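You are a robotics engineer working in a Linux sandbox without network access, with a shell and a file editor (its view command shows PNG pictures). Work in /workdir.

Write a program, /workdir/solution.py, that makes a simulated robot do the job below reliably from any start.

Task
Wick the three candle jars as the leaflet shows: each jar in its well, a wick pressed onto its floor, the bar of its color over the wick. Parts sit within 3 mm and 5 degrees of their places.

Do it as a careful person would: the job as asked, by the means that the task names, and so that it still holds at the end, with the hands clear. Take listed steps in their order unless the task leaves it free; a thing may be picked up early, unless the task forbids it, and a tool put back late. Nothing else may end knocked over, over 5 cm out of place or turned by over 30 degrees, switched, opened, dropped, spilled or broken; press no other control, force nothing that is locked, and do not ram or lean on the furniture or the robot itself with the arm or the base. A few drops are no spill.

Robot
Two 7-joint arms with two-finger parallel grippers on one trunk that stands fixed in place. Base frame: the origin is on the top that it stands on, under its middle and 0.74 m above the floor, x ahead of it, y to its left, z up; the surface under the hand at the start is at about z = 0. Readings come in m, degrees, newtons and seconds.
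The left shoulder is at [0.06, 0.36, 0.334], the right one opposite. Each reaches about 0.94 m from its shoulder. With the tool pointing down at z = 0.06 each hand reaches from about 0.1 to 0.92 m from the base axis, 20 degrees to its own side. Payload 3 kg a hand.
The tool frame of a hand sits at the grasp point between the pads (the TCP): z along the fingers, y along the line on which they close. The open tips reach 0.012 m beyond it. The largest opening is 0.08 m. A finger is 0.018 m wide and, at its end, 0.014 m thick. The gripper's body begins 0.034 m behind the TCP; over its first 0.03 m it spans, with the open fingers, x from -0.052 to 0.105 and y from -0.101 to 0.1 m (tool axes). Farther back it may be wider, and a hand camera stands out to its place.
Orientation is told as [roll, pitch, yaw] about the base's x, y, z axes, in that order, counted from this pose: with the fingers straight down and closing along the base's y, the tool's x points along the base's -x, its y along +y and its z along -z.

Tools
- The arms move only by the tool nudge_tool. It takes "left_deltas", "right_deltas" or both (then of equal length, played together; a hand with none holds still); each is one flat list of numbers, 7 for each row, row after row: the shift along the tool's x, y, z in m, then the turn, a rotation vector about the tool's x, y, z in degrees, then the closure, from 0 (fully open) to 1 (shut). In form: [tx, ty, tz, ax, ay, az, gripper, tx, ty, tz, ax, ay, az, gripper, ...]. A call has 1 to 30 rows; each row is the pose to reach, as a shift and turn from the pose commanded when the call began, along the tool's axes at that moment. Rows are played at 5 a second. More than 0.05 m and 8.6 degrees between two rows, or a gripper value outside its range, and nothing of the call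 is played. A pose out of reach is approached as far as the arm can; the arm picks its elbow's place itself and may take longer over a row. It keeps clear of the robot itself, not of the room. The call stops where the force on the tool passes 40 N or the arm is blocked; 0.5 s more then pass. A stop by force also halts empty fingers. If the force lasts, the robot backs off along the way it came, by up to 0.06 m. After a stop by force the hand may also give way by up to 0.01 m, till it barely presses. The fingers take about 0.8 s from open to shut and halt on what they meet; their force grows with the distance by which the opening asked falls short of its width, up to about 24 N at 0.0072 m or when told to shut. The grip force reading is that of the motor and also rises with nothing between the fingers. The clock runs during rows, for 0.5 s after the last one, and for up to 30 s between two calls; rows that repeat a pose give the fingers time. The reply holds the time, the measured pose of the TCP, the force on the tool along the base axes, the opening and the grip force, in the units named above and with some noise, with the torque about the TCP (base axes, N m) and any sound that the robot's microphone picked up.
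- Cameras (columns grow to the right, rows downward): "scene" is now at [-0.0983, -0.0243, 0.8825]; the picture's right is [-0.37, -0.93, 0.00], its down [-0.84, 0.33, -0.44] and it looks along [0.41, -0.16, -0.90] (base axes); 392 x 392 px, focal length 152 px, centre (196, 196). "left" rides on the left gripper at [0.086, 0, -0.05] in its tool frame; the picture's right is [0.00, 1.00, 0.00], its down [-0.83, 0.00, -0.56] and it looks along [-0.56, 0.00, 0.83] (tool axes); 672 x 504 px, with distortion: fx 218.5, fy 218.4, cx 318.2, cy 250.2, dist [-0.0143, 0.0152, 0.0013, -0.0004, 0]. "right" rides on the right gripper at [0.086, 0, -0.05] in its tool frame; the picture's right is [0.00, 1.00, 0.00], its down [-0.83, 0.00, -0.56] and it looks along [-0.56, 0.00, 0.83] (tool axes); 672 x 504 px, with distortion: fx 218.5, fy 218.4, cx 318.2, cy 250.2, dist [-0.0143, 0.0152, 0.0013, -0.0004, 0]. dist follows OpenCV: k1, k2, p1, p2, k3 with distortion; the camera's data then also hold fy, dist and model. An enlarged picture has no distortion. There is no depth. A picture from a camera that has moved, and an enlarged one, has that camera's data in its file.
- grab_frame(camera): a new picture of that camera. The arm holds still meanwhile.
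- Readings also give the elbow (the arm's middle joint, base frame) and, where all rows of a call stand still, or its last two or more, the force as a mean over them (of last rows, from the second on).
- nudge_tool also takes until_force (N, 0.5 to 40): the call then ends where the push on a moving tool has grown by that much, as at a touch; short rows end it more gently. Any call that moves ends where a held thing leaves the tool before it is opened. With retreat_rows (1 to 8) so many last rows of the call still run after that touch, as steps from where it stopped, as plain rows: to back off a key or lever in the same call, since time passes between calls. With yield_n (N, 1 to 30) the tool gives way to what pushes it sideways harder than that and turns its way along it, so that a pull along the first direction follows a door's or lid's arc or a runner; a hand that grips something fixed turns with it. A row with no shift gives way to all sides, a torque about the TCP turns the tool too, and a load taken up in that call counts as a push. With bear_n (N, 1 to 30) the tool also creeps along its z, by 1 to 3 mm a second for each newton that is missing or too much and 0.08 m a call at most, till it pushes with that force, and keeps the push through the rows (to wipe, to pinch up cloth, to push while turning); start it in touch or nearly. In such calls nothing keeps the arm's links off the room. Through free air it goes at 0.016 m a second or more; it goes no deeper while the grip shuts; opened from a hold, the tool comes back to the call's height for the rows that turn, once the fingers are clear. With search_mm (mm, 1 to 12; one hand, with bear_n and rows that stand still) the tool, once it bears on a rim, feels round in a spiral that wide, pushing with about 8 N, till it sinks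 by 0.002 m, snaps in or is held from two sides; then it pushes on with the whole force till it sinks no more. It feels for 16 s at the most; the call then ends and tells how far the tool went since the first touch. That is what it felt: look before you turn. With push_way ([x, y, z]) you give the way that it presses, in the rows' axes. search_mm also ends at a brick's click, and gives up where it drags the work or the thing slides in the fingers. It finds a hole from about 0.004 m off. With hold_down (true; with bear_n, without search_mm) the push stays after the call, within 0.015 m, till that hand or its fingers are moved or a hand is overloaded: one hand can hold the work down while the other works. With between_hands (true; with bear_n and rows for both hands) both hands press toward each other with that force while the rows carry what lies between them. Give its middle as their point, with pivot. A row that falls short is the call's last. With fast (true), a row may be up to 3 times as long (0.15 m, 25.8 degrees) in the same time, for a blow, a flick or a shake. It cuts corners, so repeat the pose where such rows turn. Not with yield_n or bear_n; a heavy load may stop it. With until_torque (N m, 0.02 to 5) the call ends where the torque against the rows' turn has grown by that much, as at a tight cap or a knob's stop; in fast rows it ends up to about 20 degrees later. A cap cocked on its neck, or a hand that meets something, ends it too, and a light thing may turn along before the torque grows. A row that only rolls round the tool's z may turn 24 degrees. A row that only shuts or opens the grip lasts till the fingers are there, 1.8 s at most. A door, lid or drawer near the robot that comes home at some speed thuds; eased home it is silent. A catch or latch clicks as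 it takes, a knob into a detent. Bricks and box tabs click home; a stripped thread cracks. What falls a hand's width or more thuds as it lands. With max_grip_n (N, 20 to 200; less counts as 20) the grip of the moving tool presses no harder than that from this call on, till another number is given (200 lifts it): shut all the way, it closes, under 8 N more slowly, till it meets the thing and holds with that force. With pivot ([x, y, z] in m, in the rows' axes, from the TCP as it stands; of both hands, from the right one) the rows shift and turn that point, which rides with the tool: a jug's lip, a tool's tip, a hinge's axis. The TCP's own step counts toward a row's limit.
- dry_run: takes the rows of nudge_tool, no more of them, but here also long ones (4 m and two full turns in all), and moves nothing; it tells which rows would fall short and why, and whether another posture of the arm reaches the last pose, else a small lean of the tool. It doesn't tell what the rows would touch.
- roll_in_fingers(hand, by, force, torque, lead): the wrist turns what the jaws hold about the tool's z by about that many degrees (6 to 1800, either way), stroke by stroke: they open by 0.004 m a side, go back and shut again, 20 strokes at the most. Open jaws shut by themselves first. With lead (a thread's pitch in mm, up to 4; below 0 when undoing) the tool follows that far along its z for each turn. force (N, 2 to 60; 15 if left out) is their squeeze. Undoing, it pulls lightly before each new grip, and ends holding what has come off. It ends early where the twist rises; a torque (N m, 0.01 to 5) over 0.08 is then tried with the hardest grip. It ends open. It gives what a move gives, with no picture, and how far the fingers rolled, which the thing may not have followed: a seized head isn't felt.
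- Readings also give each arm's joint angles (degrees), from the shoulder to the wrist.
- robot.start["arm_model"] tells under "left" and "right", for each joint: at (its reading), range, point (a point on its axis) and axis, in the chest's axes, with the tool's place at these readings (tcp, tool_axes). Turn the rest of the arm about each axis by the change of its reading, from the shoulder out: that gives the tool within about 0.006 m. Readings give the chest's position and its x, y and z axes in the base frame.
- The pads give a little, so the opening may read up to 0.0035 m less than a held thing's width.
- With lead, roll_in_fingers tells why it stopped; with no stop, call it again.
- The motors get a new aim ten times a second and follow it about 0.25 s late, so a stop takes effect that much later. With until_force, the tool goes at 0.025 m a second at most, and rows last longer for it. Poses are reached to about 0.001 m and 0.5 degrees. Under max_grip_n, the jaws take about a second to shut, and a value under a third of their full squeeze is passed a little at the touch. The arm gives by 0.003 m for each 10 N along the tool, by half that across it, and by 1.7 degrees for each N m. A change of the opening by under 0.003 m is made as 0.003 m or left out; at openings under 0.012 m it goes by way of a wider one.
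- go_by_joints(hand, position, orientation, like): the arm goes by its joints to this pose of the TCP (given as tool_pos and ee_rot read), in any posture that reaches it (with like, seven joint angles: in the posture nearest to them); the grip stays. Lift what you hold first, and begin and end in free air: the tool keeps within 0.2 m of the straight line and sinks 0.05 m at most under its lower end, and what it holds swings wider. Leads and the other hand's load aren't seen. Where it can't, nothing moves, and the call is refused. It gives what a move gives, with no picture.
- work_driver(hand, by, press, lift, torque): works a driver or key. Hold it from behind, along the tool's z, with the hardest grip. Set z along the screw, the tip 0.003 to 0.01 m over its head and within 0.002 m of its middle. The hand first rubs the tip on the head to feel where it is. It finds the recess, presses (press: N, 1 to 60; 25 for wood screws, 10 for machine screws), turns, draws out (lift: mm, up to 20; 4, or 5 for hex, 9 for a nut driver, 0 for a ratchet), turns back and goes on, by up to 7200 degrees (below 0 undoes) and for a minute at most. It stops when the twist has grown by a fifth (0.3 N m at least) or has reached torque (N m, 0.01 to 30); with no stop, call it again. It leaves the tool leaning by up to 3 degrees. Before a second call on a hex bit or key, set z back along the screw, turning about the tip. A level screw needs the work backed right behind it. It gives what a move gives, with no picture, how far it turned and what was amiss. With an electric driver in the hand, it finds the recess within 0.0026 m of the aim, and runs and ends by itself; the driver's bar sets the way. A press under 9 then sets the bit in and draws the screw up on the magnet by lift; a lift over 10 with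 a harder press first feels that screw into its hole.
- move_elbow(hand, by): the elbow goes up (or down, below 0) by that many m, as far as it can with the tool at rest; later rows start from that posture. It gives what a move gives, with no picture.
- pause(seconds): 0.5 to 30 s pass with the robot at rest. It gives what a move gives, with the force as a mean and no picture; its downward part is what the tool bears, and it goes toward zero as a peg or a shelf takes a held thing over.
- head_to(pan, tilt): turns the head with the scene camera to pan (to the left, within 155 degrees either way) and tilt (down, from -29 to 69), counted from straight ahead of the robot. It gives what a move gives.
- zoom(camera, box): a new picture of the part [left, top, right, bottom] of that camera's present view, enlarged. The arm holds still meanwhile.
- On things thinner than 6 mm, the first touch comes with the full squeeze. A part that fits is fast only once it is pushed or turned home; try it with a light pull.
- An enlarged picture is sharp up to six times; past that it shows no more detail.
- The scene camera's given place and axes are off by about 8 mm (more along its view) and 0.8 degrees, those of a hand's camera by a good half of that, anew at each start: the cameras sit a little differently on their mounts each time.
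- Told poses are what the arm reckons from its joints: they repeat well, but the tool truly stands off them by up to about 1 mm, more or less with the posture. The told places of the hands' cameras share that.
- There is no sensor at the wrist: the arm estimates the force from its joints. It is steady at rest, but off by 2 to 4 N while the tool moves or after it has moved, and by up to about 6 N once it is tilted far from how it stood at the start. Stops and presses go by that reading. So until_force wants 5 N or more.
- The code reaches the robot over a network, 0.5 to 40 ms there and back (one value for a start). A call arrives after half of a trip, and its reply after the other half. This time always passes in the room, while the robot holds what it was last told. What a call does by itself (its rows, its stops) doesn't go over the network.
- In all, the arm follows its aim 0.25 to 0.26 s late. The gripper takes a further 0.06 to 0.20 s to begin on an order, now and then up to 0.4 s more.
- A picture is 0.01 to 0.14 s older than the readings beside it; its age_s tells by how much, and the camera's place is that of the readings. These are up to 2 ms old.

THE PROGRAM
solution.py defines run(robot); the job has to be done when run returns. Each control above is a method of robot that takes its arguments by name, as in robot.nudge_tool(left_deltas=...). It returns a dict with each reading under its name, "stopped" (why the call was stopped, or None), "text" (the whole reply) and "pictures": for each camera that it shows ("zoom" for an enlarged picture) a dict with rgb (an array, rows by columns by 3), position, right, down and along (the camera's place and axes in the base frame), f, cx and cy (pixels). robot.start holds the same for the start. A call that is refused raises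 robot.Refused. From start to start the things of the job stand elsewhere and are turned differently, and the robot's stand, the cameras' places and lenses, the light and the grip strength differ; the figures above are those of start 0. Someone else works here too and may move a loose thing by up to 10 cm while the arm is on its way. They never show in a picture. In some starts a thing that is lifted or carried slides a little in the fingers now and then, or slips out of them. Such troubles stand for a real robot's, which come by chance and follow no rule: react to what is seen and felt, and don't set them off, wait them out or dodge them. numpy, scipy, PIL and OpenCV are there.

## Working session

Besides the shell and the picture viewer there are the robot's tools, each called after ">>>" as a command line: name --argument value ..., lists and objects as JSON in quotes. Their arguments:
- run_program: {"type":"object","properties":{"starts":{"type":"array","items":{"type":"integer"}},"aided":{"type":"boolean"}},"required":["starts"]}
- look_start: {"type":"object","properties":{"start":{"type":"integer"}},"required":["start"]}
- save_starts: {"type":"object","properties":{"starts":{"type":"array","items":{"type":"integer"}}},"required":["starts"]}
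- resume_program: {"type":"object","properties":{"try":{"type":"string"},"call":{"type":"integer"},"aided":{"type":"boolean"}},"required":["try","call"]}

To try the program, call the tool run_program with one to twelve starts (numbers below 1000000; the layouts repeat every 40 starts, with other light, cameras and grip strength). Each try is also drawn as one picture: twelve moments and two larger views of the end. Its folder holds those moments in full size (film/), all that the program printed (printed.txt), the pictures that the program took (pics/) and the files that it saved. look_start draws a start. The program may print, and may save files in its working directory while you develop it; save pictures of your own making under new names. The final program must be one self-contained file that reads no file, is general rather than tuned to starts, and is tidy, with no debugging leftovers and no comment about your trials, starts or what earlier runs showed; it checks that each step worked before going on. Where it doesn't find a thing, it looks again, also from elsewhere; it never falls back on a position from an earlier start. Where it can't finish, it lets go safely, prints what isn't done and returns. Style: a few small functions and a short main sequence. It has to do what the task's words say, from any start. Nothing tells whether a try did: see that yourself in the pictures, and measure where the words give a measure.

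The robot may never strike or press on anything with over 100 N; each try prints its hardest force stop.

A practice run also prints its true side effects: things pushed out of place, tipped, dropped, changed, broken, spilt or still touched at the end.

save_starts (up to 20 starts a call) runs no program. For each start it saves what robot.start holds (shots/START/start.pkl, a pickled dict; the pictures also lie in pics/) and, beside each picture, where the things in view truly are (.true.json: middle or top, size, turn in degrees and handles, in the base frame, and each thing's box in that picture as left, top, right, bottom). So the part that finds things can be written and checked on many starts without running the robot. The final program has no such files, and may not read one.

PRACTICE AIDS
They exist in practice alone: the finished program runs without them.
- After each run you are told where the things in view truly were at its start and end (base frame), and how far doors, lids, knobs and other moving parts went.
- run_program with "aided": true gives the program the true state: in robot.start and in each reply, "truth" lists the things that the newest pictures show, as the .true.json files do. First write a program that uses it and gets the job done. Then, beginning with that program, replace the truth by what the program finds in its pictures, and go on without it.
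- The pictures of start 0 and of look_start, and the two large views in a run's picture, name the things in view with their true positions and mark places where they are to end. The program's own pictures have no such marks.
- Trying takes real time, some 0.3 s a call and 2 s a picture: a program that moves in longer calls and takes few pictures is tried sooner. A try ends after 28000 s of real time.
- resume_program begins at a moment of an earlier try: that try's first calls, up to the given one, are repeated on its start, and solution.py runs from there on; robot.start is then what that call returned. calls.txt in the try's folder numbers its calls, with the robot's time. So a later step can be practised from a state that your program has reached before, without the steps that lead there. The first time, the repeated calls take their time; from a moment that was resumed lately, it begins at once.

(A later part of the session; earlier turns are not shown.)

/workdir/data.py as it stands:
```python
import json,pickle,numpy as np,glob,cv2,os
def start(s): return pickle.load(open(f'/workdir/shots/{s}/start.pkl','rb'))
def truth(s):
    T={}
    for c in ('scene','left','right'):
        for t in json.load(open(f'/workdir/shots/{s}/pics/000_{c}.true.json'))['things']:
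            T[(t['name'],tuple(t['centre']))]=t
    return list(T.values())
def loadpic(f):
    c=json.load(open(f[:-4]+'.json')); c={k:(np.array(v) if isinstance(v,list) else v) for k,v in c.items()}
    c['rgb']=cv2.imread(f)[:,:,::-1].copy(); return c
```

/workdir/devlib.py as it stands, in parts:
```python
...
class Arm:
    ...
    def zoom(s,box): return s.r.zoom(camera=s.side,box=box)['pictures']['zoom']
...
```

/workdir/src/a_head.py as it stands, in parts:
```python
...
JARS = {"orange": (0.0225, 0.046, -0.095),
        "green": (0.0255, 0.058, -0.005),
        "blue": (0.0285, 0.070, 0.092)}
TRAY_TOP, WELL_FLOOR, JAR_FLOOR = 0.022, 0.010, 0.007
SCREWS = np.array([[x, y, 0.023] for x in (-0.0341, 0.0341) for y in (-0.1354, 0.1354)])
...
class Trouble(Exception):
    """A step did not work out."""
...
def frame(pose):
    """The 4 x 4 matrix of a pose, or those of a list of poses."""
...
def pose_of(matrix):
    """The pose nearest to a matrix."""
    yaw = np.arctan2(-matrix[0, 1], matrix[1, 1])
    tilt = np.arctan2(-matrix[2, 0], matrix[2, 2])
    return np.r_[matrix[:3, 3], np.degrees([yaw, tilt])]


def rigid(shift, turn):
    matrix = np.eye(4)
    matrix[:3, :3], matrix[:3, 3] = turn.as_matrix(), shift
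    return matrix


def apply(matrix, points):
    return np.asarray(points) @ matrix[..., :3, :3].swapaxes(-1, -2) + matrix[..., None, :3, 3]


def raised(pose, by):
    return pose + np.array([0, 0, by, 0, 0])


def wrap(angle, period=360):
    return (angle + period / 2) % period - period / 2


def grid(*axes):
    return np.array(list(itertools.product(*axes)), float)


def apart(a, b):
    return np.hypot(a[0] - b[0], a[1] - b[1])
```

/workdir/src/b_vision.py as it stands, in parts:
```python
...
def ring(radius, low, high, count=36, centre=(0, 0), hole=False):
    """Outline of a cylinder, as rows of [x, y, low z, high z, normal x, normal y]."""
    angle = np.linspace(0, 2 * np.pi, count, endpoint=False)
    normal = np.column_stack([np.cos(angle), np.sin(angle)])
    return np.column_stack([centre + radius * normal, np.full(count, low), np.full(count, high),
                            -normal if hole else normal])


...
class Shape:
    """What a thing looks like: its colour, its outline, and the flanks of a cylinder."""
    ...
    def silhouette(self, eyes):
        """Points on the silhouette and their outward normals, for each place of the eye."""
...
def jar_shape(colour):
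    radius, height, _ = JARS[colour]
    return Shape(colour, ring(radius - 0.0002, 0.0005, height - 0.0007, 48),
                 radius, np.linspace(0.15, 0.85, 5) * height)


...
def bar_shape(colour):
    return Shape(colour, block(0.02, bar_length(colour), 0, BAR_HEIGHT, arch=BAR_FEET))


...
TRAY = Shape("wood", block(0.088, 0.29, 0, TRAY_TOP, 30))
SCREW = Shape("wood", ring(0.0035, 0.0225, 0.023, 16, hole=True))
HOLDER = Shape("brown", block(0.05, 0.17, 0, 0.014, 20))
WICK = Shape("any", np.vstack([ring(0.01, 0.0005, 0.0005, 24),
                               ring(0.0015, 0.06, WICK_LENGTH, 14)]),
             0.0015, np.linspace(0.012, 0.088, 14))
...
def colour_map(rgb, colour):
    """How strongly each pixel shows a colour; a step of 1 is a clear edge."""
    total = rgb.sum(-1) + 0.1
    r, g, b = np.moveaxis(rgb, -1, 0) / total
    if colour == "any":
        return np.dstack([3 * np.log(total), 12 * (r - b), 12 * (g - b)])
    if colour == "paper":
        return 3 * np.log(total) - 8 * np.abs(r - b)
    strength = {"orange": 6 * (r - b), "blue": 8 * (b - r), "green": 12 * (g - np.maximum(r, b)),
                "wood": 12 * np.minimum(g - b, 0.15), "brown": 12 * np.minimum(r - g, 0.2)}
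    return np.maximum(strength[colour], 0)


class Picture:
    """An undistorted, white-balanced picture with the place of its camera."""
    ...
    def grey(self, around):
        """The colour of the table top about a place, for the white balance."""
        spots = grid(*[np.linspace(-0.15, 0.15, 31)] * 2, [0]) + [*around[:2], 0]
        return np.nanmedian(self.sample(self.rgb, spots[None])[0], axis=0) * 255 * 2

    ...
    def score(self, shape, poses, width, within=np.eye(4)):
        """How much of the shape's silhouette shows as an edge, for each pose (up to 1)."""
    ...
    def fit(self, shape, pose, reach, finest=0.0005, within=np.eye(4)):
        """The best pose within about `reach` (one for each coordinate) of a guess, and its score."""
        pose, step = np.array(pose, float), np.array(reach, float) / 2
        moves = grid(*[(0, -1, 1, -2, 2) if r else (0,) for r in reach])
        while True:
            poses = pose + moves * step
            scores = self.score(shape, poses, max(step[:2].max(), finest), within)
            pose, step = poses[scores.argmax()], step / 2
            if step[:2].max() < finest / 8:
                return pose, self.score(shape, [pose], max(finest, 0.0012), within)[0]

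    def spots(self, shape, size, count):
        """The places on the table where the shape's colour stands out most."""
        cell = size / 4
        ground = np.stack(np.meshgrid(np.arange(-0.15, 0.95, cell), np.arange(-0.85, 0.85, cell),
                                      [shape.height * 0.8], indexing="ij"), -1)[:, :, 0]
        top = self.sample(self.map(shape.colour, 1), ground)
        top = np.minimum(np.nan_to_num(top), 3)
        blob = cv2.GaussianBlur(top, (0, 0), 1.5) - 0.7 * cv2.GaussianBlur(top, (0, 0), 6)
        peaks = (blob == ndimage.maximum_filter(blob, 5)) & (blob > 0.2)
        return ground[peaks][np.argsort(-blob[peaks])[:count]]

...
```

View /workdir/v.png

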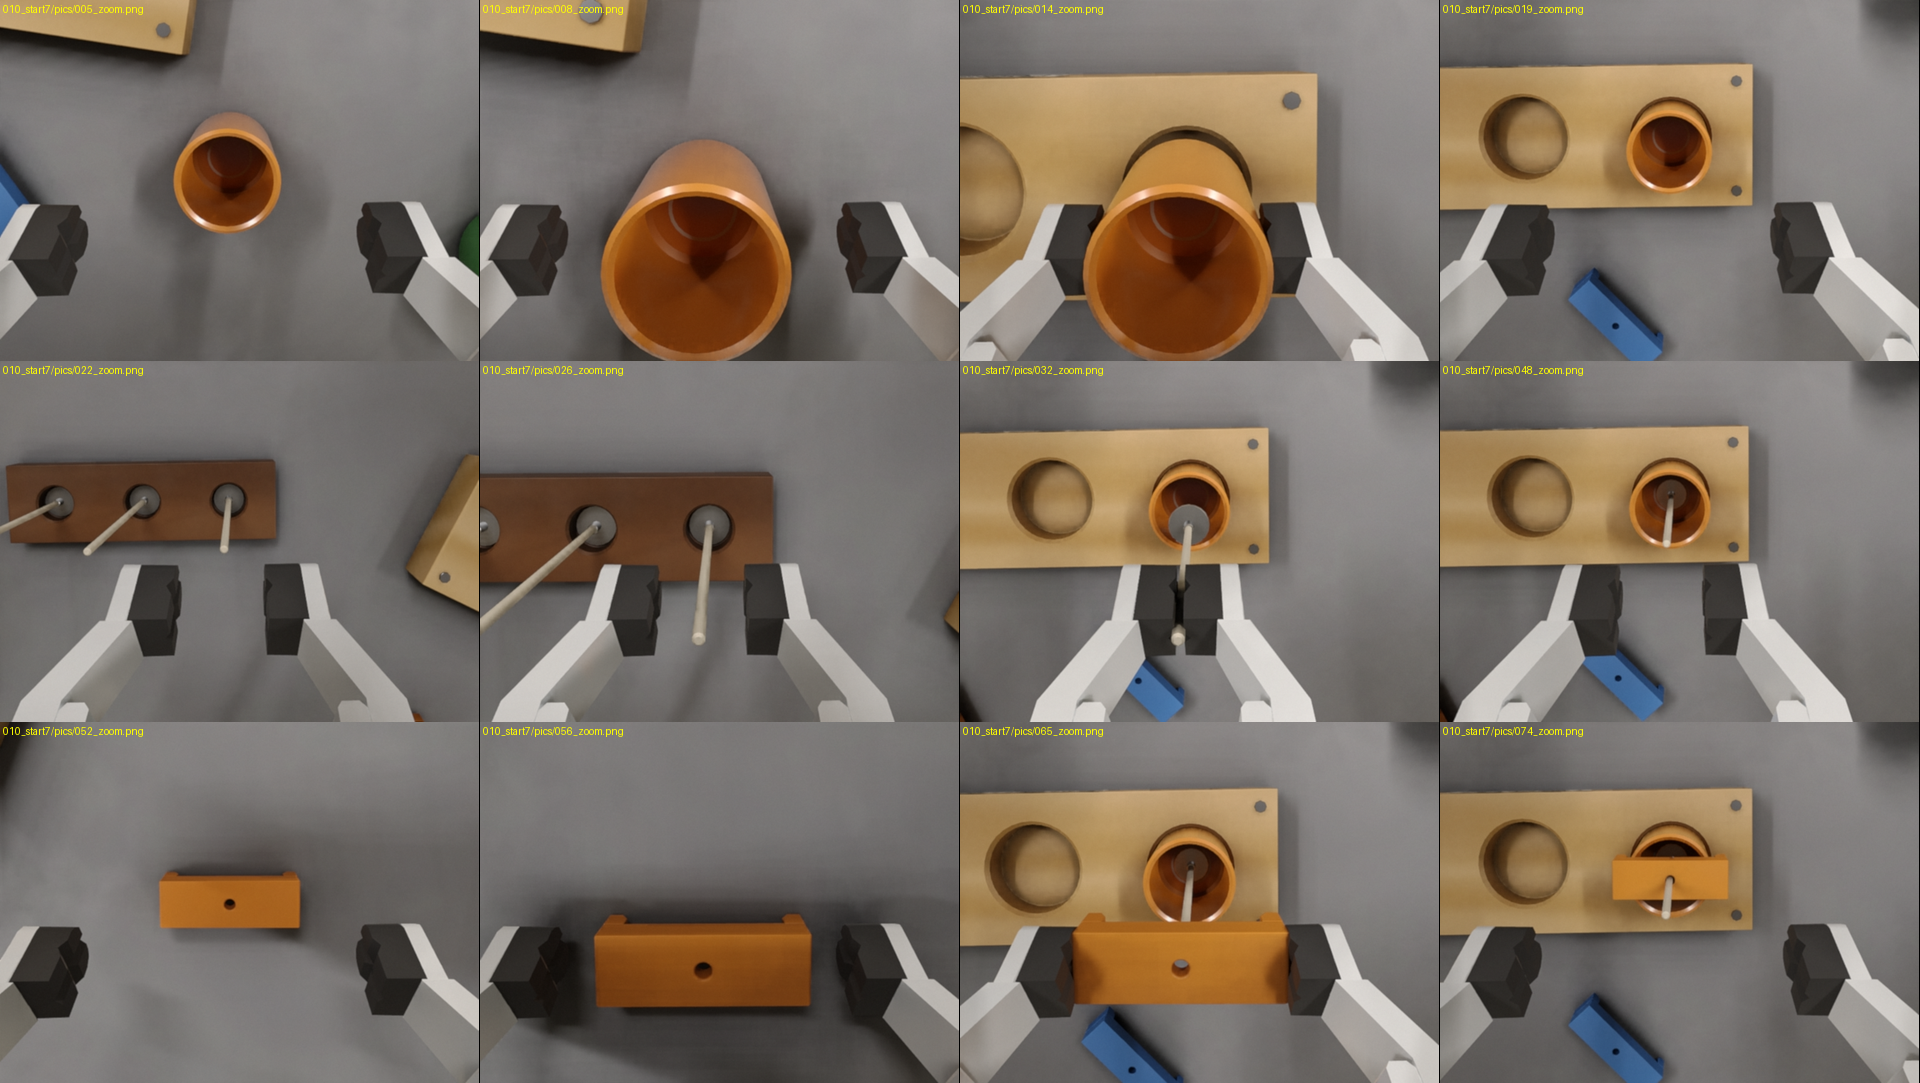

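```bash
cd /workdir && cat fit_tray.py kin.py; cat runs/010_start7/pics/005_zoom.json; cat runs/010_start7/pics/000_right.json; python3 -c "
from data import *
s=start(7); print(s.keys()); print(s['arm_model']['right']); print(truth(7)[0])
"
```

```text
from data import *
from scipy.optimize import least_squares
from scipy.spatial.transform import Rotation as Rot
from scipy import ndimage as ndi
np.set_printoptions(precision=5,suppress=True,linewidth=200)
P=[loadpic(f) for f in sorted(glob.glob('runs/007_start7/pics/*zoom.png'))[:5]]
def cam(p,e):
    A=np.stack([p['right'],p['down'],p['along']],1); return p['position']+A@e[:3], A@Rot.from_rotvec(e[3:6]).as_matrix()
def proj(p,X,e=np.zeros(7)):
    c,A=cam(p,e); q=(X-c)@A; return q[...,:2]/q[...,2:]*p['f']*(1+e[6])+[p['cx'],p['cy']]
def screws(p):
    im=p['rgb'].astype('f'); s=(im[...,0]-im[...,2])/(im.sum(2)+20)
    wood=s>0.08; holes=ndi.binary_fill_holes(wood)&~wood
    l,n=ndi.label(holes); out=[]
    for k in range(1,n+1):
        m=l==k
        if m.sum()>15: 
            r,c=ndi.center_of_mass(m); out.append((c+.5,r+.5,m.sum()))
    return np.array(out)
S=[screws(p) for p in P]
def model(x):
    a=x[2]; u=np.array([np.cos(a),np.sin(a),0]); v=np.array([-u[1],u[0],0]); c=np.array([x[0],x[1],x[3]])
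    return np.array([c+u*i*x[4]+v*j*x[5] for i in(-1,1) for j in(-1,1)])
x0=np.array([.3055,-.288,np.radians(-45.3),0.025,.135,.034])
obs=[]
for p,s in zip(P,S):
    for k,q in enumerate(proj(p,model(x0),np.array([.006,-.0036,-.002,0,0,0.01,0]))):
        d=np.linalg.norm(s[:,:2]-q,axis=1)
        if d.min()<35: obs.append((p,k,s[d.argmin(),:2]))
print(len(obs))
for freef in (0,1):
    def res(y): 
        e=y[6:].copy(); e[6]*=freef
        return np.concatenate([proj(p,model(y[:6])[k],e)-q for p,k,q in obs]+[y[6:9]/0.004*.3,y[9:12]/0.008*.3,y[12:]/0.02*.3])
    r=least_squares(res,np.r_[x0,np.zeros(7)]); print(r.x[:6],np.degrees(r.x[2]),r.x[6:9],np.degrees(r.x[9:12]),r.x[12],np.round(r.fun[:-7],1))
    if not freef: y=r.x.copy(); y[12]=0
# rectify
a=y[2]; u=np.array([np.cos(a),np.sin(a),0]); v=np.array([-u[1],u[0],0]); ims=[]
U,V=np.meshgrid(np.arange(-.16,.16,.0002),np.arange(-.05,.05,.0002))
for p in (P[2],P[4]):
    X=np.array([y[0],y[1],y[3]])+U[...,None]*u+V[...,None]*v; q=(proj(p,X,y[6:])-.5).astype('f')
    ims.append(cv2.remap(p['rgb'],q[...,0],q[...,1],cv2.INTER_CUBIC))
cv2.imwrite('v.png',np.vstack(ims)[:,:,::-1])
def W(l): return np.array([y[0],y[1],0])+l[...,:1]*u+l[...,1:2]*v+l[...,2:]*np.array([0,0,1.])
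def samp(p,l):
    q=(proj(p,W(l),y[6:])-.5).astype('f'); return cv2.remap(p['rgb'].astype('f'),q[...,0],q[...,1],cv2.INTER_LINEAR,borderValue=np.nan)
# edge score over (centre, radius, z)
th=np.linspace(0,2*np.pi,120,endpoint=False); D=np.stack([np.cos(th),np.sin(th),0*th],1)
for c0,r0 in((-.0948,.0225),(-.0048,.0255),(.0924,.0285)):
    res=[]
    for z in np.arange(.006,.026,.0005):
      for dc in np.arange(-.002,.0021,.0004):
        rs=np.arange(r0-.001,r0+.004,.0002)
        l=np.array([c0+dc,0,z])+rs[:,None,None]*D
        sc=0
        for p in P:
            g=np.log(samp(p,l).sum(-1)+10); g=np.nan_to_num(np.abs(g[2:]-g[:-2])); sc=sc+np.sqrt(g).mean(1)
        res.append((sc.max(),z,c0+dc,rs[1+sc.argmax()]))
    res=np.array(res)
    for lo,hi in((.006,.016),(.016,.0215),(.0215,.026)):
        r=res[(res[:,1]>=lo)&(res[:,1]<hi)]; print(r[r[:,0].argmax()])
for ax,val in((0,.1445),(0,-.1445),(1,.0435),(1,-.0435)):
    res=[]
    for z in np.arange(.018,.028,.0003):
        t=np.linspace(-.04,.04,60)*(1 if ax==0 else 3); rs=val+np.arange(-.003,.003,.0001)
        l=np.zeros((len(rs),60,3)); l[...,ax]=rs[:,None]; l[...,1-ax]=t; l[...,2]=z; sc=0
        for p in P:
            g=np.log(samp(p,l)+10); g=np.nan_to_num(np.abs(g[2:]-g[:-2])).sum(-1); sc=sc+g.mean(1)
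        res.append((sc.max(),z,rs[1+sc.argmax()]))
    res=np.array(res); print(ax,res[res[:,0].argmax()])
import numpy as np
from scipy.spatial.transform import Rotation as Rot
class Chain:
    def __init__(s,start,side):
        m=start['arm_model'][side]; o=np.array(start['chest position']); A=np.array(start['chest axes']).T
        s.at=np.array(m['at']); s.lo,s.hi=np.array(m['range']).T
        s.point=np.array(m['point'])@A.T+o; s.axis=np.array(m['axis'])@A.T; s.axis/=np.linalg.norm(s.axis,axis=1)[:,None]
        s.tcp=A@m['tcp']+o; s.R=Rot.from_matrix(A@np.array(m['tool_axes']).T).as_matrix()
    def fk(s,q):
        q=np.atleast_2d(q); R=np.tile(np.eye(3),(len(q),1,1)); t=np.zeros((len(q),3)); P=[];A=[]
        for j in range(7):
            P.append(R@s.point[j]+t); A.append(R@s.axis[j])
            R=R@Rot.from_rotvec(np.radians(q[:,j]-s.at[j])[:,None]*s.axis[j]).as_matrix(); t=P[-1]-R@s.point[j]
        return R@s.tcp+t,R@s.R,np.stack(P,1),np.stack(A,1)
    def ik(s,p,R,q,margin=4,n=60):
        q=np.array(q,float); mid=(s.lo+s.hi)/2; half=(s.hi-s.lo)/2
        for k in range(n):
            p1,R1,P,A=s.fk(q)
            e=np.hstack([p-p1,0.2*Rot.from_matrix(R@R1.transpose(0,2,1)).as_rotvec()])
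            J=np.concatenate([np.cross(A,p1[:,None]-P),0.2*A],2)
            Ji=J@np.linalg.inv(J.transpose(0,2,1)@J+1e-4*np.eye(6))
            x=(q-mid)/(half); push=-np.sign(x)*np.maximum(0,1-(half-abs(q-mid))/25)**2*0.25
            push[:,2]-=np.radians(q[:,2])*0.08
            push*=k<n-10
            dq=np.degrees(push+(Ji@(e[...,None]-J.transpose(0,2,1)@push[...,None]))[...,0])
            q=np.clip(q+dq/np.maximum(1,abs(dq).max(1)/15)[:,None],s.lo+margin,s.hi-margin)
        return q,np.linalg.norm(e,axis=1)
{"position": [0.2189, -0.1393, 0.1879], "right": [-0.8096, 0.5871, -0.0008], "down": [0.5854, 0.8073, 0.0739], "along": [0.0441, 0.0593, -0.9973], "f": 501.4, "cx": 336.1, "cy": 115.7, "age_s": 0.029}{"position": [0.348, -0.4607, 0.3191], "right": [0.0009, 1.0, 0.0006], "down": [0.827, -0.001, 0.5622], "along": [0.5622, 0.0, -0.827], "f": 218.5, "cx": 318.2, "cy": 250.2, "fy": 218.4, "dist": [-0.0143, 0.0152, 0.0013, -0.0004, 0], "model": "radial", "age_s": 0.053}dict_keys(['stopped', 'text', 'time_s', 'left_tool_pos', 'left_ee_rot', 'left_wrist_force', 'left_wrist_torque', 'left_grip_width', 'left_grasp_force', 'left_joint angles', 'left_elbow', 'right_tool_pos', 'right_ee_rot', 'right_wrist_force', 'right_wrist_torque', 'right_grip_width', 'right_grasp_force', 'right_joint angles', 'right_elbow', 'chest position', 'chest axes', 'head pan, tilt', 'pictures', 'arm_model'])
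{'at': [-17.16, -23.36, 2.07, 152.9, 1.08, 50.45, -15.92], 'range': [[-164.0, 164.0], [-99.0, 99.0], [-164.0, 164.0], [6.0, 174.0], [-164.0, 164.0], [-33.0, 179.0], [-209.0, 119.0]], 'point': [[0.06, -0.36, 0.0], [0.06, -0.36, 0.0], [-0.0597, -0.323, 0.2901], [0.0135, -0.3425, 0.3228], [0.3491, -0.4368, 0.1419], [0.3491, -0.4368, 0.1419], [0.4337, -0.4609, 0.0349]], 'axis': [[0.0, 0.0, 1.0], [0.295, 0.9555, 0.0], [-0.3789, 0.117, 0.918], [0.2632, 0.9646, -0.0143], [0.7415, -0.2117, -0.6367], [0.2747, 0.9615, 0.0002], [0.0001, 0.0002, -1.0]], 'slides': [False, False, False, False, False, False, False], 'tcp': [0.4337, -0.4609, -0.0651], 'tool_axes': [[-1.0, 0.0005, -0.0001], [0.0005, 1.0, 0.0002], [0.0001, 0.0002, -1.0]]}
{'name': 'orange candle jar', 'centre': [0.248, -0.099, 0.023], 'size': [0.045, 0.045, 0.046], 'yaw': -118.0, 'tilt': 0, 'foot_top_z': [0.0, 0.046]}
```

```bash
cd /workdir && cat > src/c_arm.py <<'EOF'


# ---------------------------------------------------------------- keeping clear

def box_faces(x, y, z, step=0.008):
    """Points on the faces of a box with these spans."""
    points = grid(*[np.linspace(low, high, 2 + int((high - low) / step)) for low, high in (x, y, z)])
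    return points[np.isin(points[:, 0], x) | np.isin(points[:, 1], y) | np.isin(points[:, 2], z)]


PALM = np.vstack([box_faces((-0.021, 0.021), (-0.102, 0.102), (0.034, 0.06)),
                  box_faces((-0.03, 0.03), (-0.102, 0.102), (0.06, 0.11), 0.016),
                  box_faces((0.02, 0.053), (-0.018, 0.018), (0.038, 0.078)),
                  box_faces((-0.11, -0.04), (-0.018, 0.018), (0.04, 0.078), 0.012),
                  box_faces((-0.045, 0.045), (-0.09, 0.09), (0.1, 0.145), 0.03),
                  box_faces((-0.048, 0.048), (-0.048, 0.048), (0.145, 0.29), 0.03)])


def hand_points(opening):
    finger = np.vstack([box_faces((-0.009, 0.009), (0, 0.014), (-0.012, 0.008)),
                        box_faces((-0.011, 0.011), (0.004, 0.026), (0.008, 0.034))])
    return np.vstack([PALM, *[(finger + [0, opening / 2, 0]) * [1, side, 1] for side in (-1, 1)]])


# An obstacle: its pose, its half width and half length, the radius around these, its height.
ROBOT = [([0, 0, 0, 0, 0], 0, 0, 0.054, 0.05),
         ([-0.02, 0, 0, 0, 0], 0.09, 0.03, 0, 0.115),
         ([0.015, 0, 0, 0, -8], 0, 0, 0.03, 1),
         *[([0.07, y, 0, 0, 0], 0.085, 0.07, 0.02, 0.04) for y in (-0.36, 0.36)],
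         *[([0.06, y, 0, 0, 0], 0, 0, 0.09, 0.45) for y in (-0.36, 0.36)]]


def clearance(points, obstacles):
    """For each set of points, its least distance from the obstacles (0.1 at the most)."""
    least = np.full(len(points), 0.1)
    for pose, half_x, half_y, radius, top in obstacles:
        x, y, z = np.moveaxis(apply(np.linalg.inv(frame(pose)), points), -1, 0)
        aside = np.hypot(np.maximum(abs(x) - half_x, 0), np.maximum(abs(y) - half_y, 0))
        least = np.minimum(least, np.maximum(aside - radius, z - top).min(1))
    return least


def line(start, end, stride=0.03):
    """Evenly spaced poses after `start`, up to `end`."""
    step = end - start
    step[3] = wrap(step[3])
    count = 1 + int(max(np.linalg.norm(step[:3]) / stride, np.linalg.norm(step[3:]) / 7))
    return start + step * np.linspace(0, 1, count + 1)[1:, None]


# ---------------------------------------------------------------- the robot

class Camera:
    """Takes enlarged pictures, which are free of distortion."""

    def __init__(self, robot, name):
        self.robot, self.name = robot, name
        self.lens = Picture(robot.start["pictures"][name])
        self.white, self.correction = None, np.eye(4)

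    def shoot(self, eye, points=None):
        """A picture that frames the points, or the whole view."""
        size = self.lens.rgb.shape[1::-1]
        box = np.array([(0, 0), size])
        if points is not None:
            pixels = self.lens.pixels(points, eye @ self.correction)
            box = np.clip([pixels.min(0) - 14, pixels.max(0) + 14], box - [(0, 0), np.subtract(size, 28)],
                          size - np.array([(28, 28), (0, 0)]))
        data = self.robot.zoom(camera=self.name, box=box.astype(int).ravel().tolist())["pictures"]["zoom"]
        if self.white is None:
            self.white = Picture(data).grey([0.3, 0])
        return Picture(data, self.white, self.correction)


class Arm:
    """The moves of one arm, its fingers and its camera."""

    def __init__(self, robot, side):
        self.robot, self.side, self.sign = robot, side, 1 if side == "left" else -1
        self.shoulder = np.array([0.06, 0.36 * self.sign, 0.334])
        self.opening = FULLY_OPEN
        self.read(robot.start)
        self.aim = self.at
        self.camera = Camera(robot, side)
        self.mount = np.linalg.inv(self.at) @ self.camera.lens.told

    def read(self, reply):
        turn = Rotation.from_euler("xyz", reply[self.side + "_ee_rot"], degrees=True)
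        self.at = rigid(reply[self.side + "_tool_pos"], turn)
        self.pose, self.width = pose_of(self.at), reply[self.side + "_grip_width"]
        self.stopped, self.text = reply["stopped"], reply["text"]

    def look(self, points=None):
        return self.camera.shoot(self.at @ self.mount, points)

    def rows(self, frames):
        steps, flip = np.linalg.inv(self.aim) @ frames, [-1, 1, -1]
        turns = Rotation.from_matrix(steps[:, :3, :3]).as_rotvec(degrees=True)
        closure = np.full(len(steps), 1 - self.opening / FULLY_OPEN)
        rows = np.column_stack([steps[:, :3, 3] * flip, turns * flip, closure])
        return {self.side + "_deltas": rows.ravel().tolist()}

    def follow(self, poses, **options):
        """Play these poses, and tell whether the hand got to the last one."""
        for part in np.array_split(poses, 1 + len(poses) // 22):
            self.read(self.robot.nudge_tool(**self.rows(frame(part)), **options))
            miss = self.pose - part[-1]
            miss[3] = wrap(miss[3])
            if self.stopped or np.linalg.norm(miss[:3]) > 0.005 or abs(miss[3:]).max() > 2:
                self.aim = frame(self.pose)
                return False
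            self.aim = frame(part[-1] + 0.4 * miss)
        return True

    def go(self, pose, stride=0.03, **options):
        return self.follow(line(pose_of(self.aim), pose, stride), **options)

    def rise(self, by):
        return self.go(raised(self.pose, by))

    def settle(self, pose):
        """Go to a pose nearby, as exactly as the arm can."""
        for _ in range(4):
            if not self.go(pose, 0.015):
                raise Trouble("the arm was held up")
            if apart(self.pose, pose) < 0.0006:
                return

    def fingers(self, opening):
        self.opening = min(opening, FULLY_OPEN)
        self.read(self.robot.nudge_tool(**self.rows(self.aim[None])))

    def polar(self, poses):
        """Distance and bearing from the shoulder, z, yaw counted from that bearing, and tilt."""
        x, y, z, yaw, tilt = np.asarray(poses).T
        x, y, middle = x - self.shoulder[0], y - self.shoulder[1], -45 * self.sign
        bearing = np.degrees(np.arctan2(y, x))
        return np.array([np.hypot(x, y), bearing, z, wrap(yaw - bearing - middle) + middle, tilt]).T

    def unpolar(self, polar):
        distance, bearing, z, yaw, tilt = np.asarray(polar).T
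        x, y = distance * np.cos(np.radians(bearing)), distance * np.sin(np.radians(bearing))
        return np.array([x + self.shoulder[0], y + self.shoulder[1], z, yaw + bearing, tilt]).T

    def room(self, poses, points, obstacles):
        """The clearance of hand and wrist at each pose; -1 where it is out of reach."""
        frames = frame(poses)
        up, flange = frames[:, :3, 2], apply(frames, [[0, 0, 0.207]])[:, 0]
        across = np.cross(up, (flange - self.shoulder) * [1, 1, 0])
        across /= np.linalg.norm(across, axis=1, keepdims=True)
        wrist = flange + 0.088 * np.cross(up, across)
        span = np.linalg.norm(wrist - self.shoulder, axis=1)
        twist = self.polar(poses)[:, 3] + 45 * self.sign
        bulges = wrist[:, None] + across[:, None] * np.array([[-0.07], [0], [0.07]])
        room = np.minimum(clearance(apply(frames, points), obstacles), clearance(bulges, obstacles) - 0.06)
        return np.where((span > 0.225) & (span < 0.7) & (abs(twist) < 155), room, -1)

    def can_follow(self, poses):
        picked = np.unique(np.linspace(0, len(poses) - 1, 30).round().astype(int))
        return "fall short" not in self.robot.dry_run(**self.rows(frame(poses[picked])))["text"]

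    def sweep(self, goal, bulge):
        """Poses on a curve around the shoulder, from here to the goal."""
        start, end = self.polar(self.pose), self.polar(goal)
        share = np.linspace(0, 1, 200)[:, None]
        poses = self.unpolar(start + share * (end - start) + np.sin(np.pi * share) * [bulge, 0, 0, 0, 0])
        steps = np.diff(poses, axis=0)
        size = np.maximum(np.linalg.norm(steps[:, :3], axis=1) / 0.028, np.linalg.norm(steps[:, 3:], axis=1) / 6)
        counted = np.r_[0, np.cumsum(size)]
        return poses[np.searchsorted(counted, np.linspace(0, counted[-1], 2 + int(counted[-1])))]

    def route(self, goal, points, obstacles, then=None):
        """The lowest clear way to a pose (and on to `then`) that the arm can take, or None."""
        wanted = min(0.015, *self.room(np.array([self.pose, goal]), points, obstacles) - 0.003)
        for floor, bulge in itertools.product(np.arange(0.04, 0.4, 0.025), (0, 0.07, -0.07)):
            way = self.sweep(goal, bulge)
            way[:, 2] = np.maximum(way[:, 2], floor)
            way = np.vstack([line(self.pose, way[0]), way[1:], line(way[-1], goal)])
            if self.room(way, points, obstacles).min() > max(wanted, -0.5):
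                if self.can_follow(way if then is None else np.vstack([way, then])):
                    return way
        return None
EOF
python3 - <<'EOF'
import re
s=open('/workdir/src/b_vision.py').read()
s=s.replace('''    strength = {"orange": 6 * (r - b), "blue": 8 * (b - r), "green": 12 * (g - np.maximum(r, b)),
                "wood": 12 * np.minimum(g - b, 0.15), "brown": 12 * np.minimum(r - g, 0.2)}''','''    strength = {"orange": 12 * (r - g), "blue": 8 * (b - r), "green": 12 * (g - np.maximum(r, b)),
                "wood": 12 * np.minimum(g - b, 0.15)}''')
s=s.replace('HOLDER = Shape("brown"','HOLDER = Shape("orange"')
open('/workdir/src/b_vision.py','w').write(s)
EOF
cat runs/008_start7/printed.txt | cut -c1-400 | head -20; python3 -c "
import pickle; t=pickle.load(open('trays.pkl','rb')); print(t[7],t[1])"
```

```text
go [0.45 0.05 0.45] -> [0.4495 0.0497 0.45  ] [-0.2, -0.1, 0.0] w 0.0799 F [-0.4 -0.6 -2. ] None t 1.8 []
go [ 0.42 -0.35  0.42] -> [ 0.4193 -0.3501  0.4201] [-0.1, -0.1, 0.0] w 0.04 F [ 0.   0.4 -0.8] None t 3.3 []
go [ 0.334 -0.05   0.45 ] -> [ 0.3342 -0.0501  0.4504] [-49.8, -0.1, 0.0] w 0.0799 F [-0.4 -0.4 -2.1] None t 5.2 []
go [ 0.42 -0.1   0.45] -> [ 0.4029 -0.0895  0.449 ] [-2.9, 40.2, -71.8] w 0.0799 F [0.3 0.1 0.3] None t 10.0 []
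go [ 0.42 -0.35  0.42] -> [ 0.4201 -0.3497  0.4201] [0.0, 0.0, 0.0] w 0.04 F [ 0.5 -1.3  1. ] None t 10.7 []
POSE [0.4201, -0.3497, 0.4201] [0.0, 0.0, 0.0] [-10.4, -36.8, 9.6, 139.8, 5.9, 76.7, -4.1]
go [ 0.42 -0.35  0.42] -> [ 0.4202 -0.3504  0.4198] [0.1, 0.1, 90.2] w 0.04 F [ 0.4  0.3 -0.8] None t 13.7 []
POSE [0.4202, -0.3504, 0.4198] [0.1, 0.1, 90.2] [9.3, -36.4, -6.2, 139.8, -3.8, 76.6, -84.9]
go [ 0.42 -0.35  0.42] -> [ 0.4205 -0.3504  0.4197] [0.2, -0.2, 44.6] w 0.04 F [-0.1  0.  -0.9] None t 15.5 []
POSE [0.4205, -0.3504, 0.4197] [0.2, -0.2, 44.6] [-0.5, -36.2, 1.5, 139.9, 1.2, 76.3, -44.2]
go [ 0.42 -0.35  0.42] -> [ 0.4198 -0.3502  0.4205] [0.3, -0.1, -90.1] w 0.04 F [0.6 0.2 0.1] None t 19.4 []
POSE [0.4198, -0.3502, 0.4205] [0.3, -0.1, -90.1] [-9.8, -37.0, 9.1, 140.1, 5.6, 76.4, 86.2]
go [0.45 0.05 0.45] -> [ 0.4129 -0.0266  0.4491] [6.0, 16.8, -29.4] w 0.0799 F [ 0.9  0.7 -1. ] stopped in row 8 (left hand): the arm was blocked (forearm on something outside); the commanded pose is now the measured one t 22.3 []
go [ 0.42 -0.35  0.3 ] -> [ 0.4201 -0.3492  0.2995] [0.2, 0.3, 0.5] w 0.04 F [0.5 1.  0.5] None t 25.2 []
go [ 0.3  -0.15  0.3 ] -> [ 0.3003 -0.1499  0.2989] [-0.4, 0.1, 89.7] w 0.04 F [ 0.4 -0.5  0. ] None t 28.3 []
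go [ 0.25 -0.12  0.2 ] -> [ 0.2497 -0.1202  0.1996] [0.0, -19.8, 150.1] w 0.04 F [ 0.8 -0.2 -0.2] None t 30.4 []
go [0.25 0.   0.25] -> [ 0.2503 -0.0794  0.2173] [-0.1, -20.2, 156.9] w 0.04 F [ 0.3 -0.7  0.7] None t 31.4 []
(array([ 0.32049727, -0.29255253]), -48.012786865234375) (array([0.28848326, 0.24549216]), 43.57973098754883)
```

```bash
cd /workdir && python3 - <<'EOF'
s=open('/workdir/src/b_vision.py').read()
old=s[s.index("        pose, step = np.array(pose, float), np.array(reach, float) / 2"):s.index("    def spots(")]
new='''        pose, step = np.array(pose, float), np.array(reach, float) / 2
        moves = grid(*[(0, -1, 1, -2, 2) if r else (0,) for r in reach])
        for _ in range(14):
            poses = pose + moves * step
            best = self.score(shape, poses, max(step[:2].max(), finest), within).argmax()
            pose = poses[best]
            if abs(moves[best]).max() < 2 or step[:2].max() > 0.002:
                step = step / 2
            if step[:2].max() < finest / 8:
                break
        return pose, self.score(shape, [pose], max(finest, 0.0012), within)[0]

'''
s=s.replace(old,new)
s=s.replace('HOLDER = Shape','''WELLS = Shape("any", np.vstack([ring(radius + 0.0024, TRAY_TOP, TRAY_TOP, centre=(0, y), hole=True)
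                                for radius, _, y in JARS.values()]))
HOLDER = Shape''')
open('/workdir/src/b_vision.py','w').write(s)
EOF
cat > t2.py <<'EOF'
from data import *
import time
exec(open('src/a_head.py').read()+open('src/b_vision.py').read())
np.set_printoptions(precision=4,suppress=True,linewidth=200)
cor=rigid([0.0061,-0.0034,-0.0024],Rotation.from_rotvec([-0.09,-0.25,0.85],degrees=True))
white=Picture(loadpic('runs/010_start7/pics/052_zoom.png')).grey([.48,-.23]); print(white)
def P(n,r='010'): return Picture(loadpic(f'runs/{r}_start7/pics/{n:03d}_zoom.png'),white,cor)
out=[]
def draw(p,shape,pose,within=np.eye(4)):
    im=np.clip(p.rgb*255,0,255).astype('u1')[:,:,::-1].copy()
    F=within@frame([pose]); eyes=apply(np.linalg.inv(F),p.eye[None,:3,3])[:,0]
    for q in p.pixels(apply(F,shape.silhouette(eyes)[0])[0]): cv2.circle(im,tuple(((q-.5)*16).astype(int)),20,(255,0,255),-1,cv2.LINE_AA,4)
    out.append(im)
J=jar_shape('orange');B=bar_shape('orange')
def F(n,shape,pose,reach,finest=0.0005,show=True):
    p=P(n); t=time.time(); q,s=p.fit(shape,pose,reach,finest); print(n,q,round(s,2),'%.2fs'%(time.time()-t))
    if show: draw(p,shape,q)
F(5,J,[.25,-.095,0,0,0],[.01,.01,0,0,0]); F(8,J,[.25,-.095,0,0,0],[.01,.01,0,0,0])
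F(14,J,[.241,-.222,0.03,44.3,2],[.006,.006,.008,0,8])
F(19,J,[.241,-.222,0.01,44.3,0],[.004,.004,.004,0,0])
F(22,HOLDER,[.585,-.465,0,-108,0],[.01,.01,0,6,0])
F(22,WICK,[.535,-.444,0.006,72,0],[.004,.004,0,0,0])
F(26,WICK,[.535,-.444,0.006,72,0],[.004,.004,0,0,0])
F(32,WICK,[.239,-.22,0.078,44.3,0],[.004,.004,0.008,0,6])
F(36,WICK,[.239,-.22,0.028,44.3,0],[.004,.004,0.008,0,6])
F(48,WICK,[.239,-.22,0.017,44.3,0],[.004,.004,0,0,6])
F(52,B,[.483,-.23,0,-25,0],[.01,.01,0,8,0])
F(56,B,[.483,-.23,0,-25,0],[.01,.01,0,8,0])
F(65,B,[.239,-.22,0.117,44.3,0],[.006,.006,0.008,0,10])
F(67,B,[.239,-.22,0.083,44.3,0],[.006,.006,0.008,0,10])
F(74,B,[.239,-.22,0.049,44.3,0],[.004,.004,0.004,6,0])
F(74,J,[.241,-.222,0.01,44.3,0],[.004,.004,0,0,0])
for f in sorted(glob.glob('runs/007_start7/pics/*zoom.png'))[:5]:
    p=Picture(loadpic(f),white,cor)
    q,s=p.fit(TRAY,[.31,-.29,0,44,0],[.02,.02,0,5,0]); print(q,s,[p.fit(WELLS,q+[0,0,0,k,0],[.002,.002,0,0,0])[1] for k in (0,180)],[np.round(p.fit(SCREW,[*c[:2],0,0,0],[.003,.003,0,0,0],.0003)[1],2) for c in apply(frame(q),SCREWS)])
cv2.imwrite('v.png',cv2.resize(np.vstack([np.hstack(out[k:k+4]) for k in range(0,16,4)]),None,fx=.72,fy=.72,interpolation=cv2.INTER_AREA))
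EOF
python3 t2.py
```

```text
[248.375  239.9707 236.711 ]
5 [ 0.2479 -0.1001  0.      0.      0.    ] 0.75 0.09s
8 [ 0.2476 -0.1001  0.      0.      0.    ] 0.68 0.09s
14 [ 0.2342 -0.2247  0.0323 44.3     2.625 ] 0.69 0.14s
19 [ 0.2352 -0.2246  0.0103 44.3     0.    ] 0.64 0.09s
22 [   0.5898   -0.4645    0.     -108.2812    0.    ] 0.78 0.09s
22 [ 0.5376 -0.4476  0.006  72.      0.    ] 0.93 0.07s
26 [ 0.5371 -0.4474  0.006  72.      0.    ] 0.91 0.07s
32 [ 0.238  -0.2215  0.0789 44.3    -0.75  ] 0.96 0.17s
36 [ 0.2404 -0.2204  0.0253 44.3    -0.1875] 0.96 0.22s
48 [ 0.2382 -0.2218  0.017  44.3    -0.2812] 0.9 0.06s
52 [  0.479   -0.2317   0.     -22.625    0.    ] 0.96 0.08s
56 [  0.4789  -0.2314   0.     -22.75     0.    ] 0.97 0.08s
65 [ 0.2388 -0.2209  0.1165 44.3    -3.2812] 0.83 0.11s
67 [ 0.2373 -0.2222  0.0827 44.3    -4.0625] 0.55 0.15s
74 [ 0.231  -0.2273  0.0475 39.9875  0.    ] 0.29 0.09s
74 [ 0.2349 -0.2246  0.01   44.3     0.    ] 0.37 0.04s
[ 0.3077 -0.2872  0.     44.4102  0.    ] 0.3856729 [np.float32(0.378921), np.float32(0.6944252)] [np.float32(0.6), np.float32(0.0), np.float32(0.41), np.float32(0.0)]
[ 0.3059 -0.2877  0.     44.3906  0.    ] 0.5889201 [np.float32(0.33749893), np.float32(0.59208685)] [np.float32(0.74), np.float32(0.57), np.float32(0.3), np.float32(0.55)]
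[ 0.3059 -0.2885  0.     44.3906  0.    ] 0.632641 [np.float32(0.33161294), np.float32(0.60798573)] [np.float32(0.83), np.float32(0.0), np.float32(0.5), np.float32(0.76)]
[ 0.3058 -0.2859  0.     44.1367  0.    ] 0.47663435 [np.float32(0.47880158), np.float32(0.5641264)] [np.float32(0.68), np.float32(0.34), np.float32(0.56), np.float32(0.61)]
[ 0.3052 -0.289   0.     44.3906  0.    ] 0.4669521 [np.float32(0.43428808), np.float32(0.61199886)] [np.float32(0.75), np.float32(0.56), np.float32(0.74), np.float32(0.7)]
```

View /workdir/v.png

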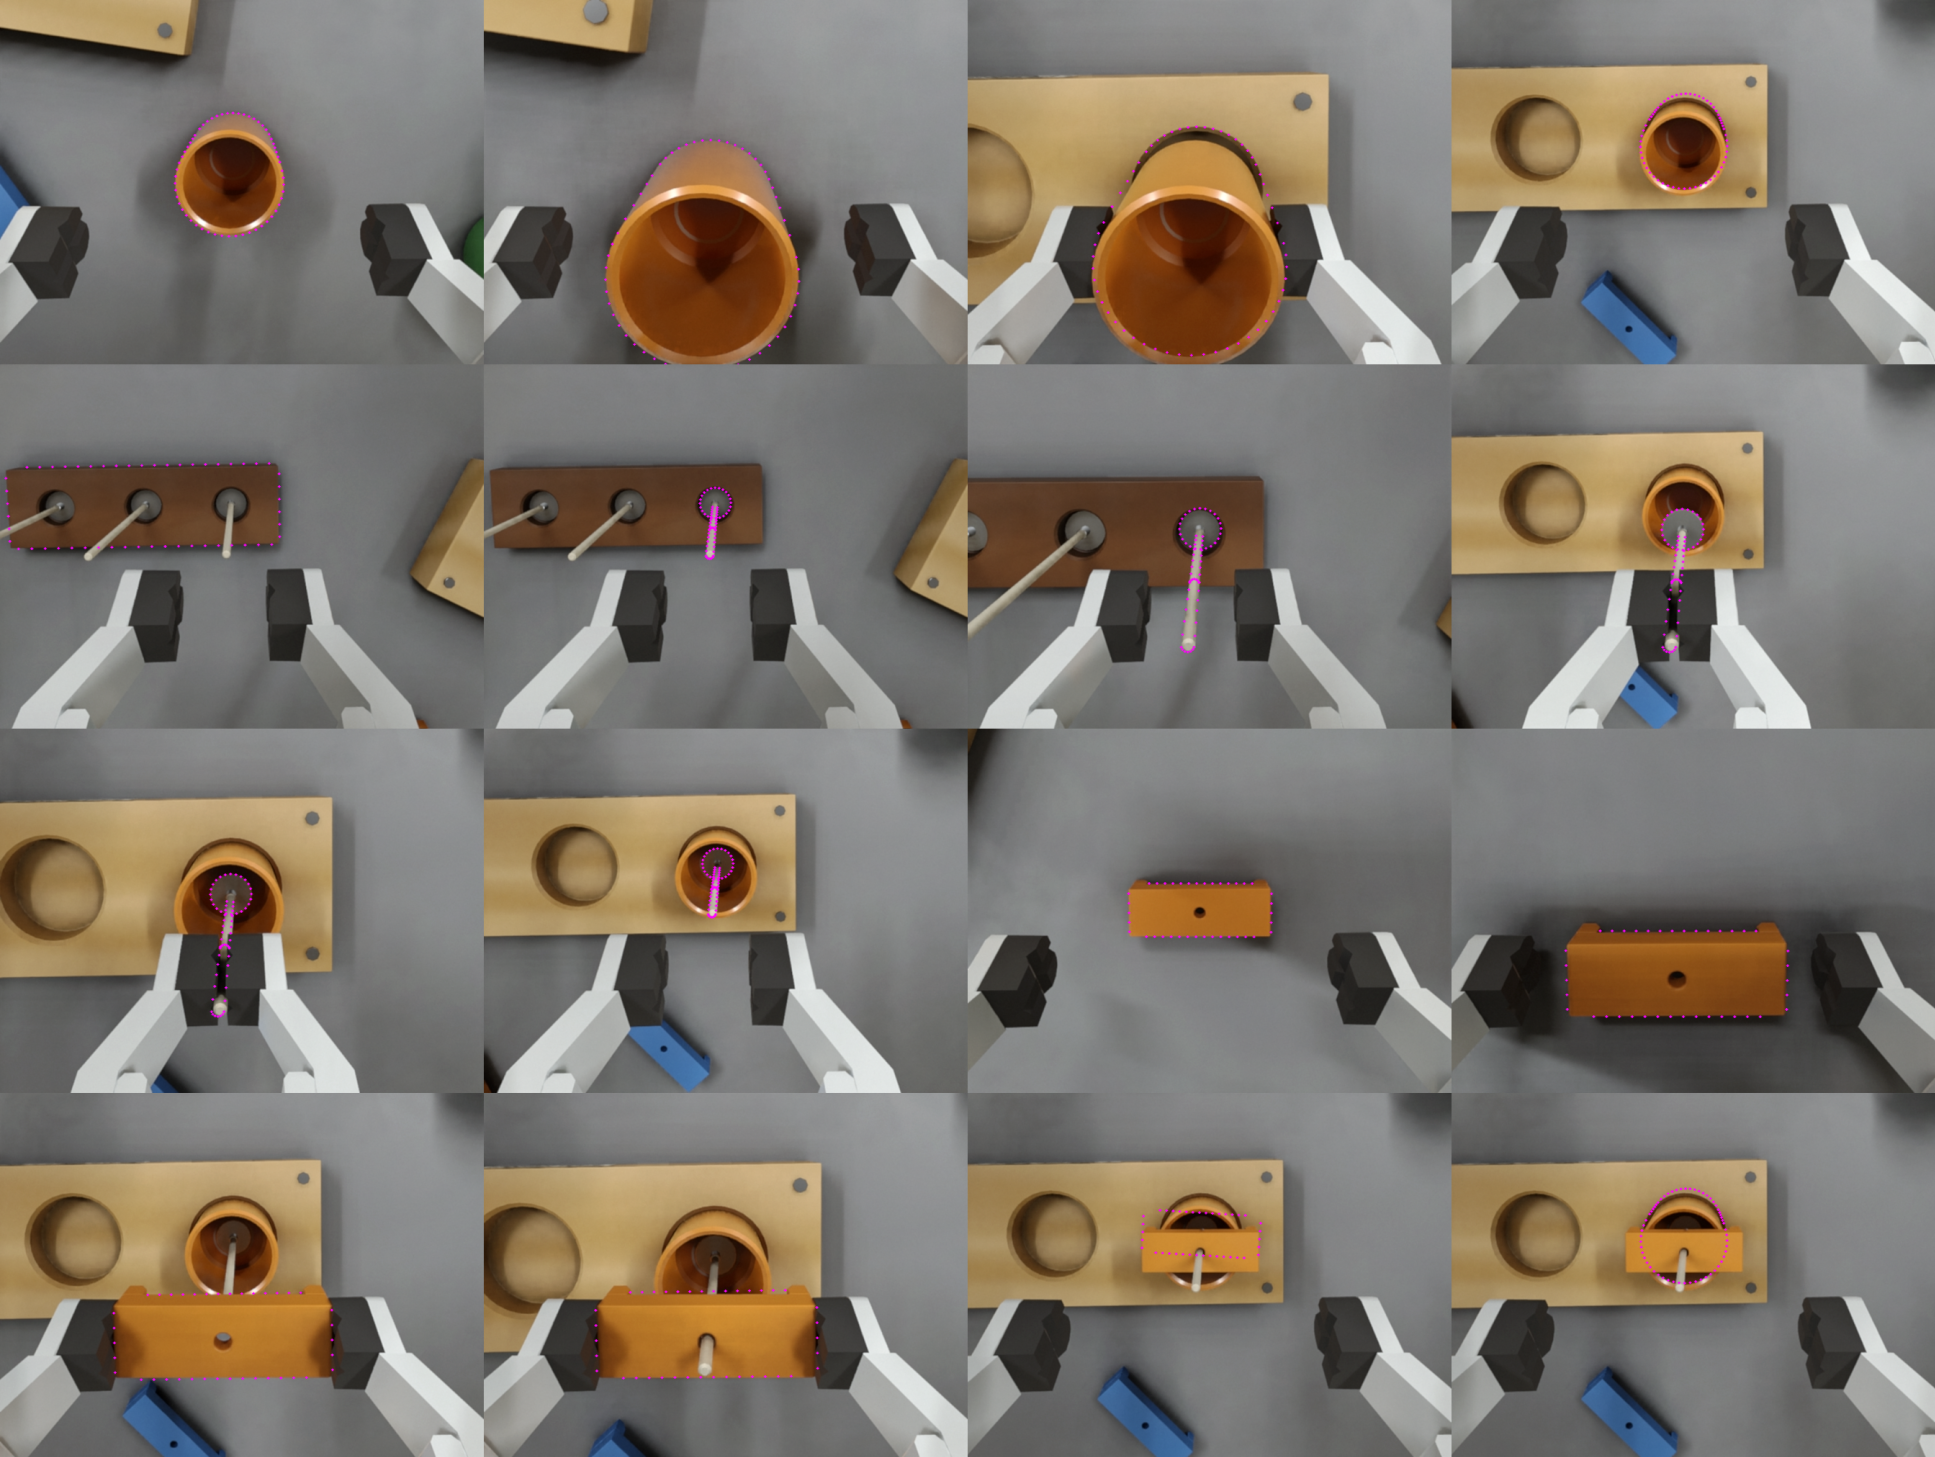

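```bash
cd /workdir && python3 - <<'EOF'
from PIL import Image
a=Image.open('runs/010_start7/pics/056_zoom.png').crop((130,230,500,430)).resize((1110,600),Image.LANCZOS)
b=Image.open('runs/010_start7/pics/026_zoom.png').crop((250,170,390,420)).resize((336,600),Image.LANCZOS)
c=Image.open('runs/010_start7/pics/036_zoom.png').crop((230,170,400,420)).resize((408,600),Image.LANCZOS)
d=Image.open('runs/010_start7/pics/074_zoom.png').crop((220,120,430,290)).resize((840,680),Image.LANCZOS)
e=Image.open('runs/010_start7/pics/014_zoom.png').crop((120,160,500,506)).resize((747,680),Image.LANCZOS)
W=Image.new('RGB',(1860,1280)); W.paste(a,(0,0)); W.paste(b,(1110,0)); W.paste(c,(1446,0)); W.paste(d,(0,600)); W.paste(e,(840,600)); W.save('v.png')
EOF
```

```text
(no output)
```

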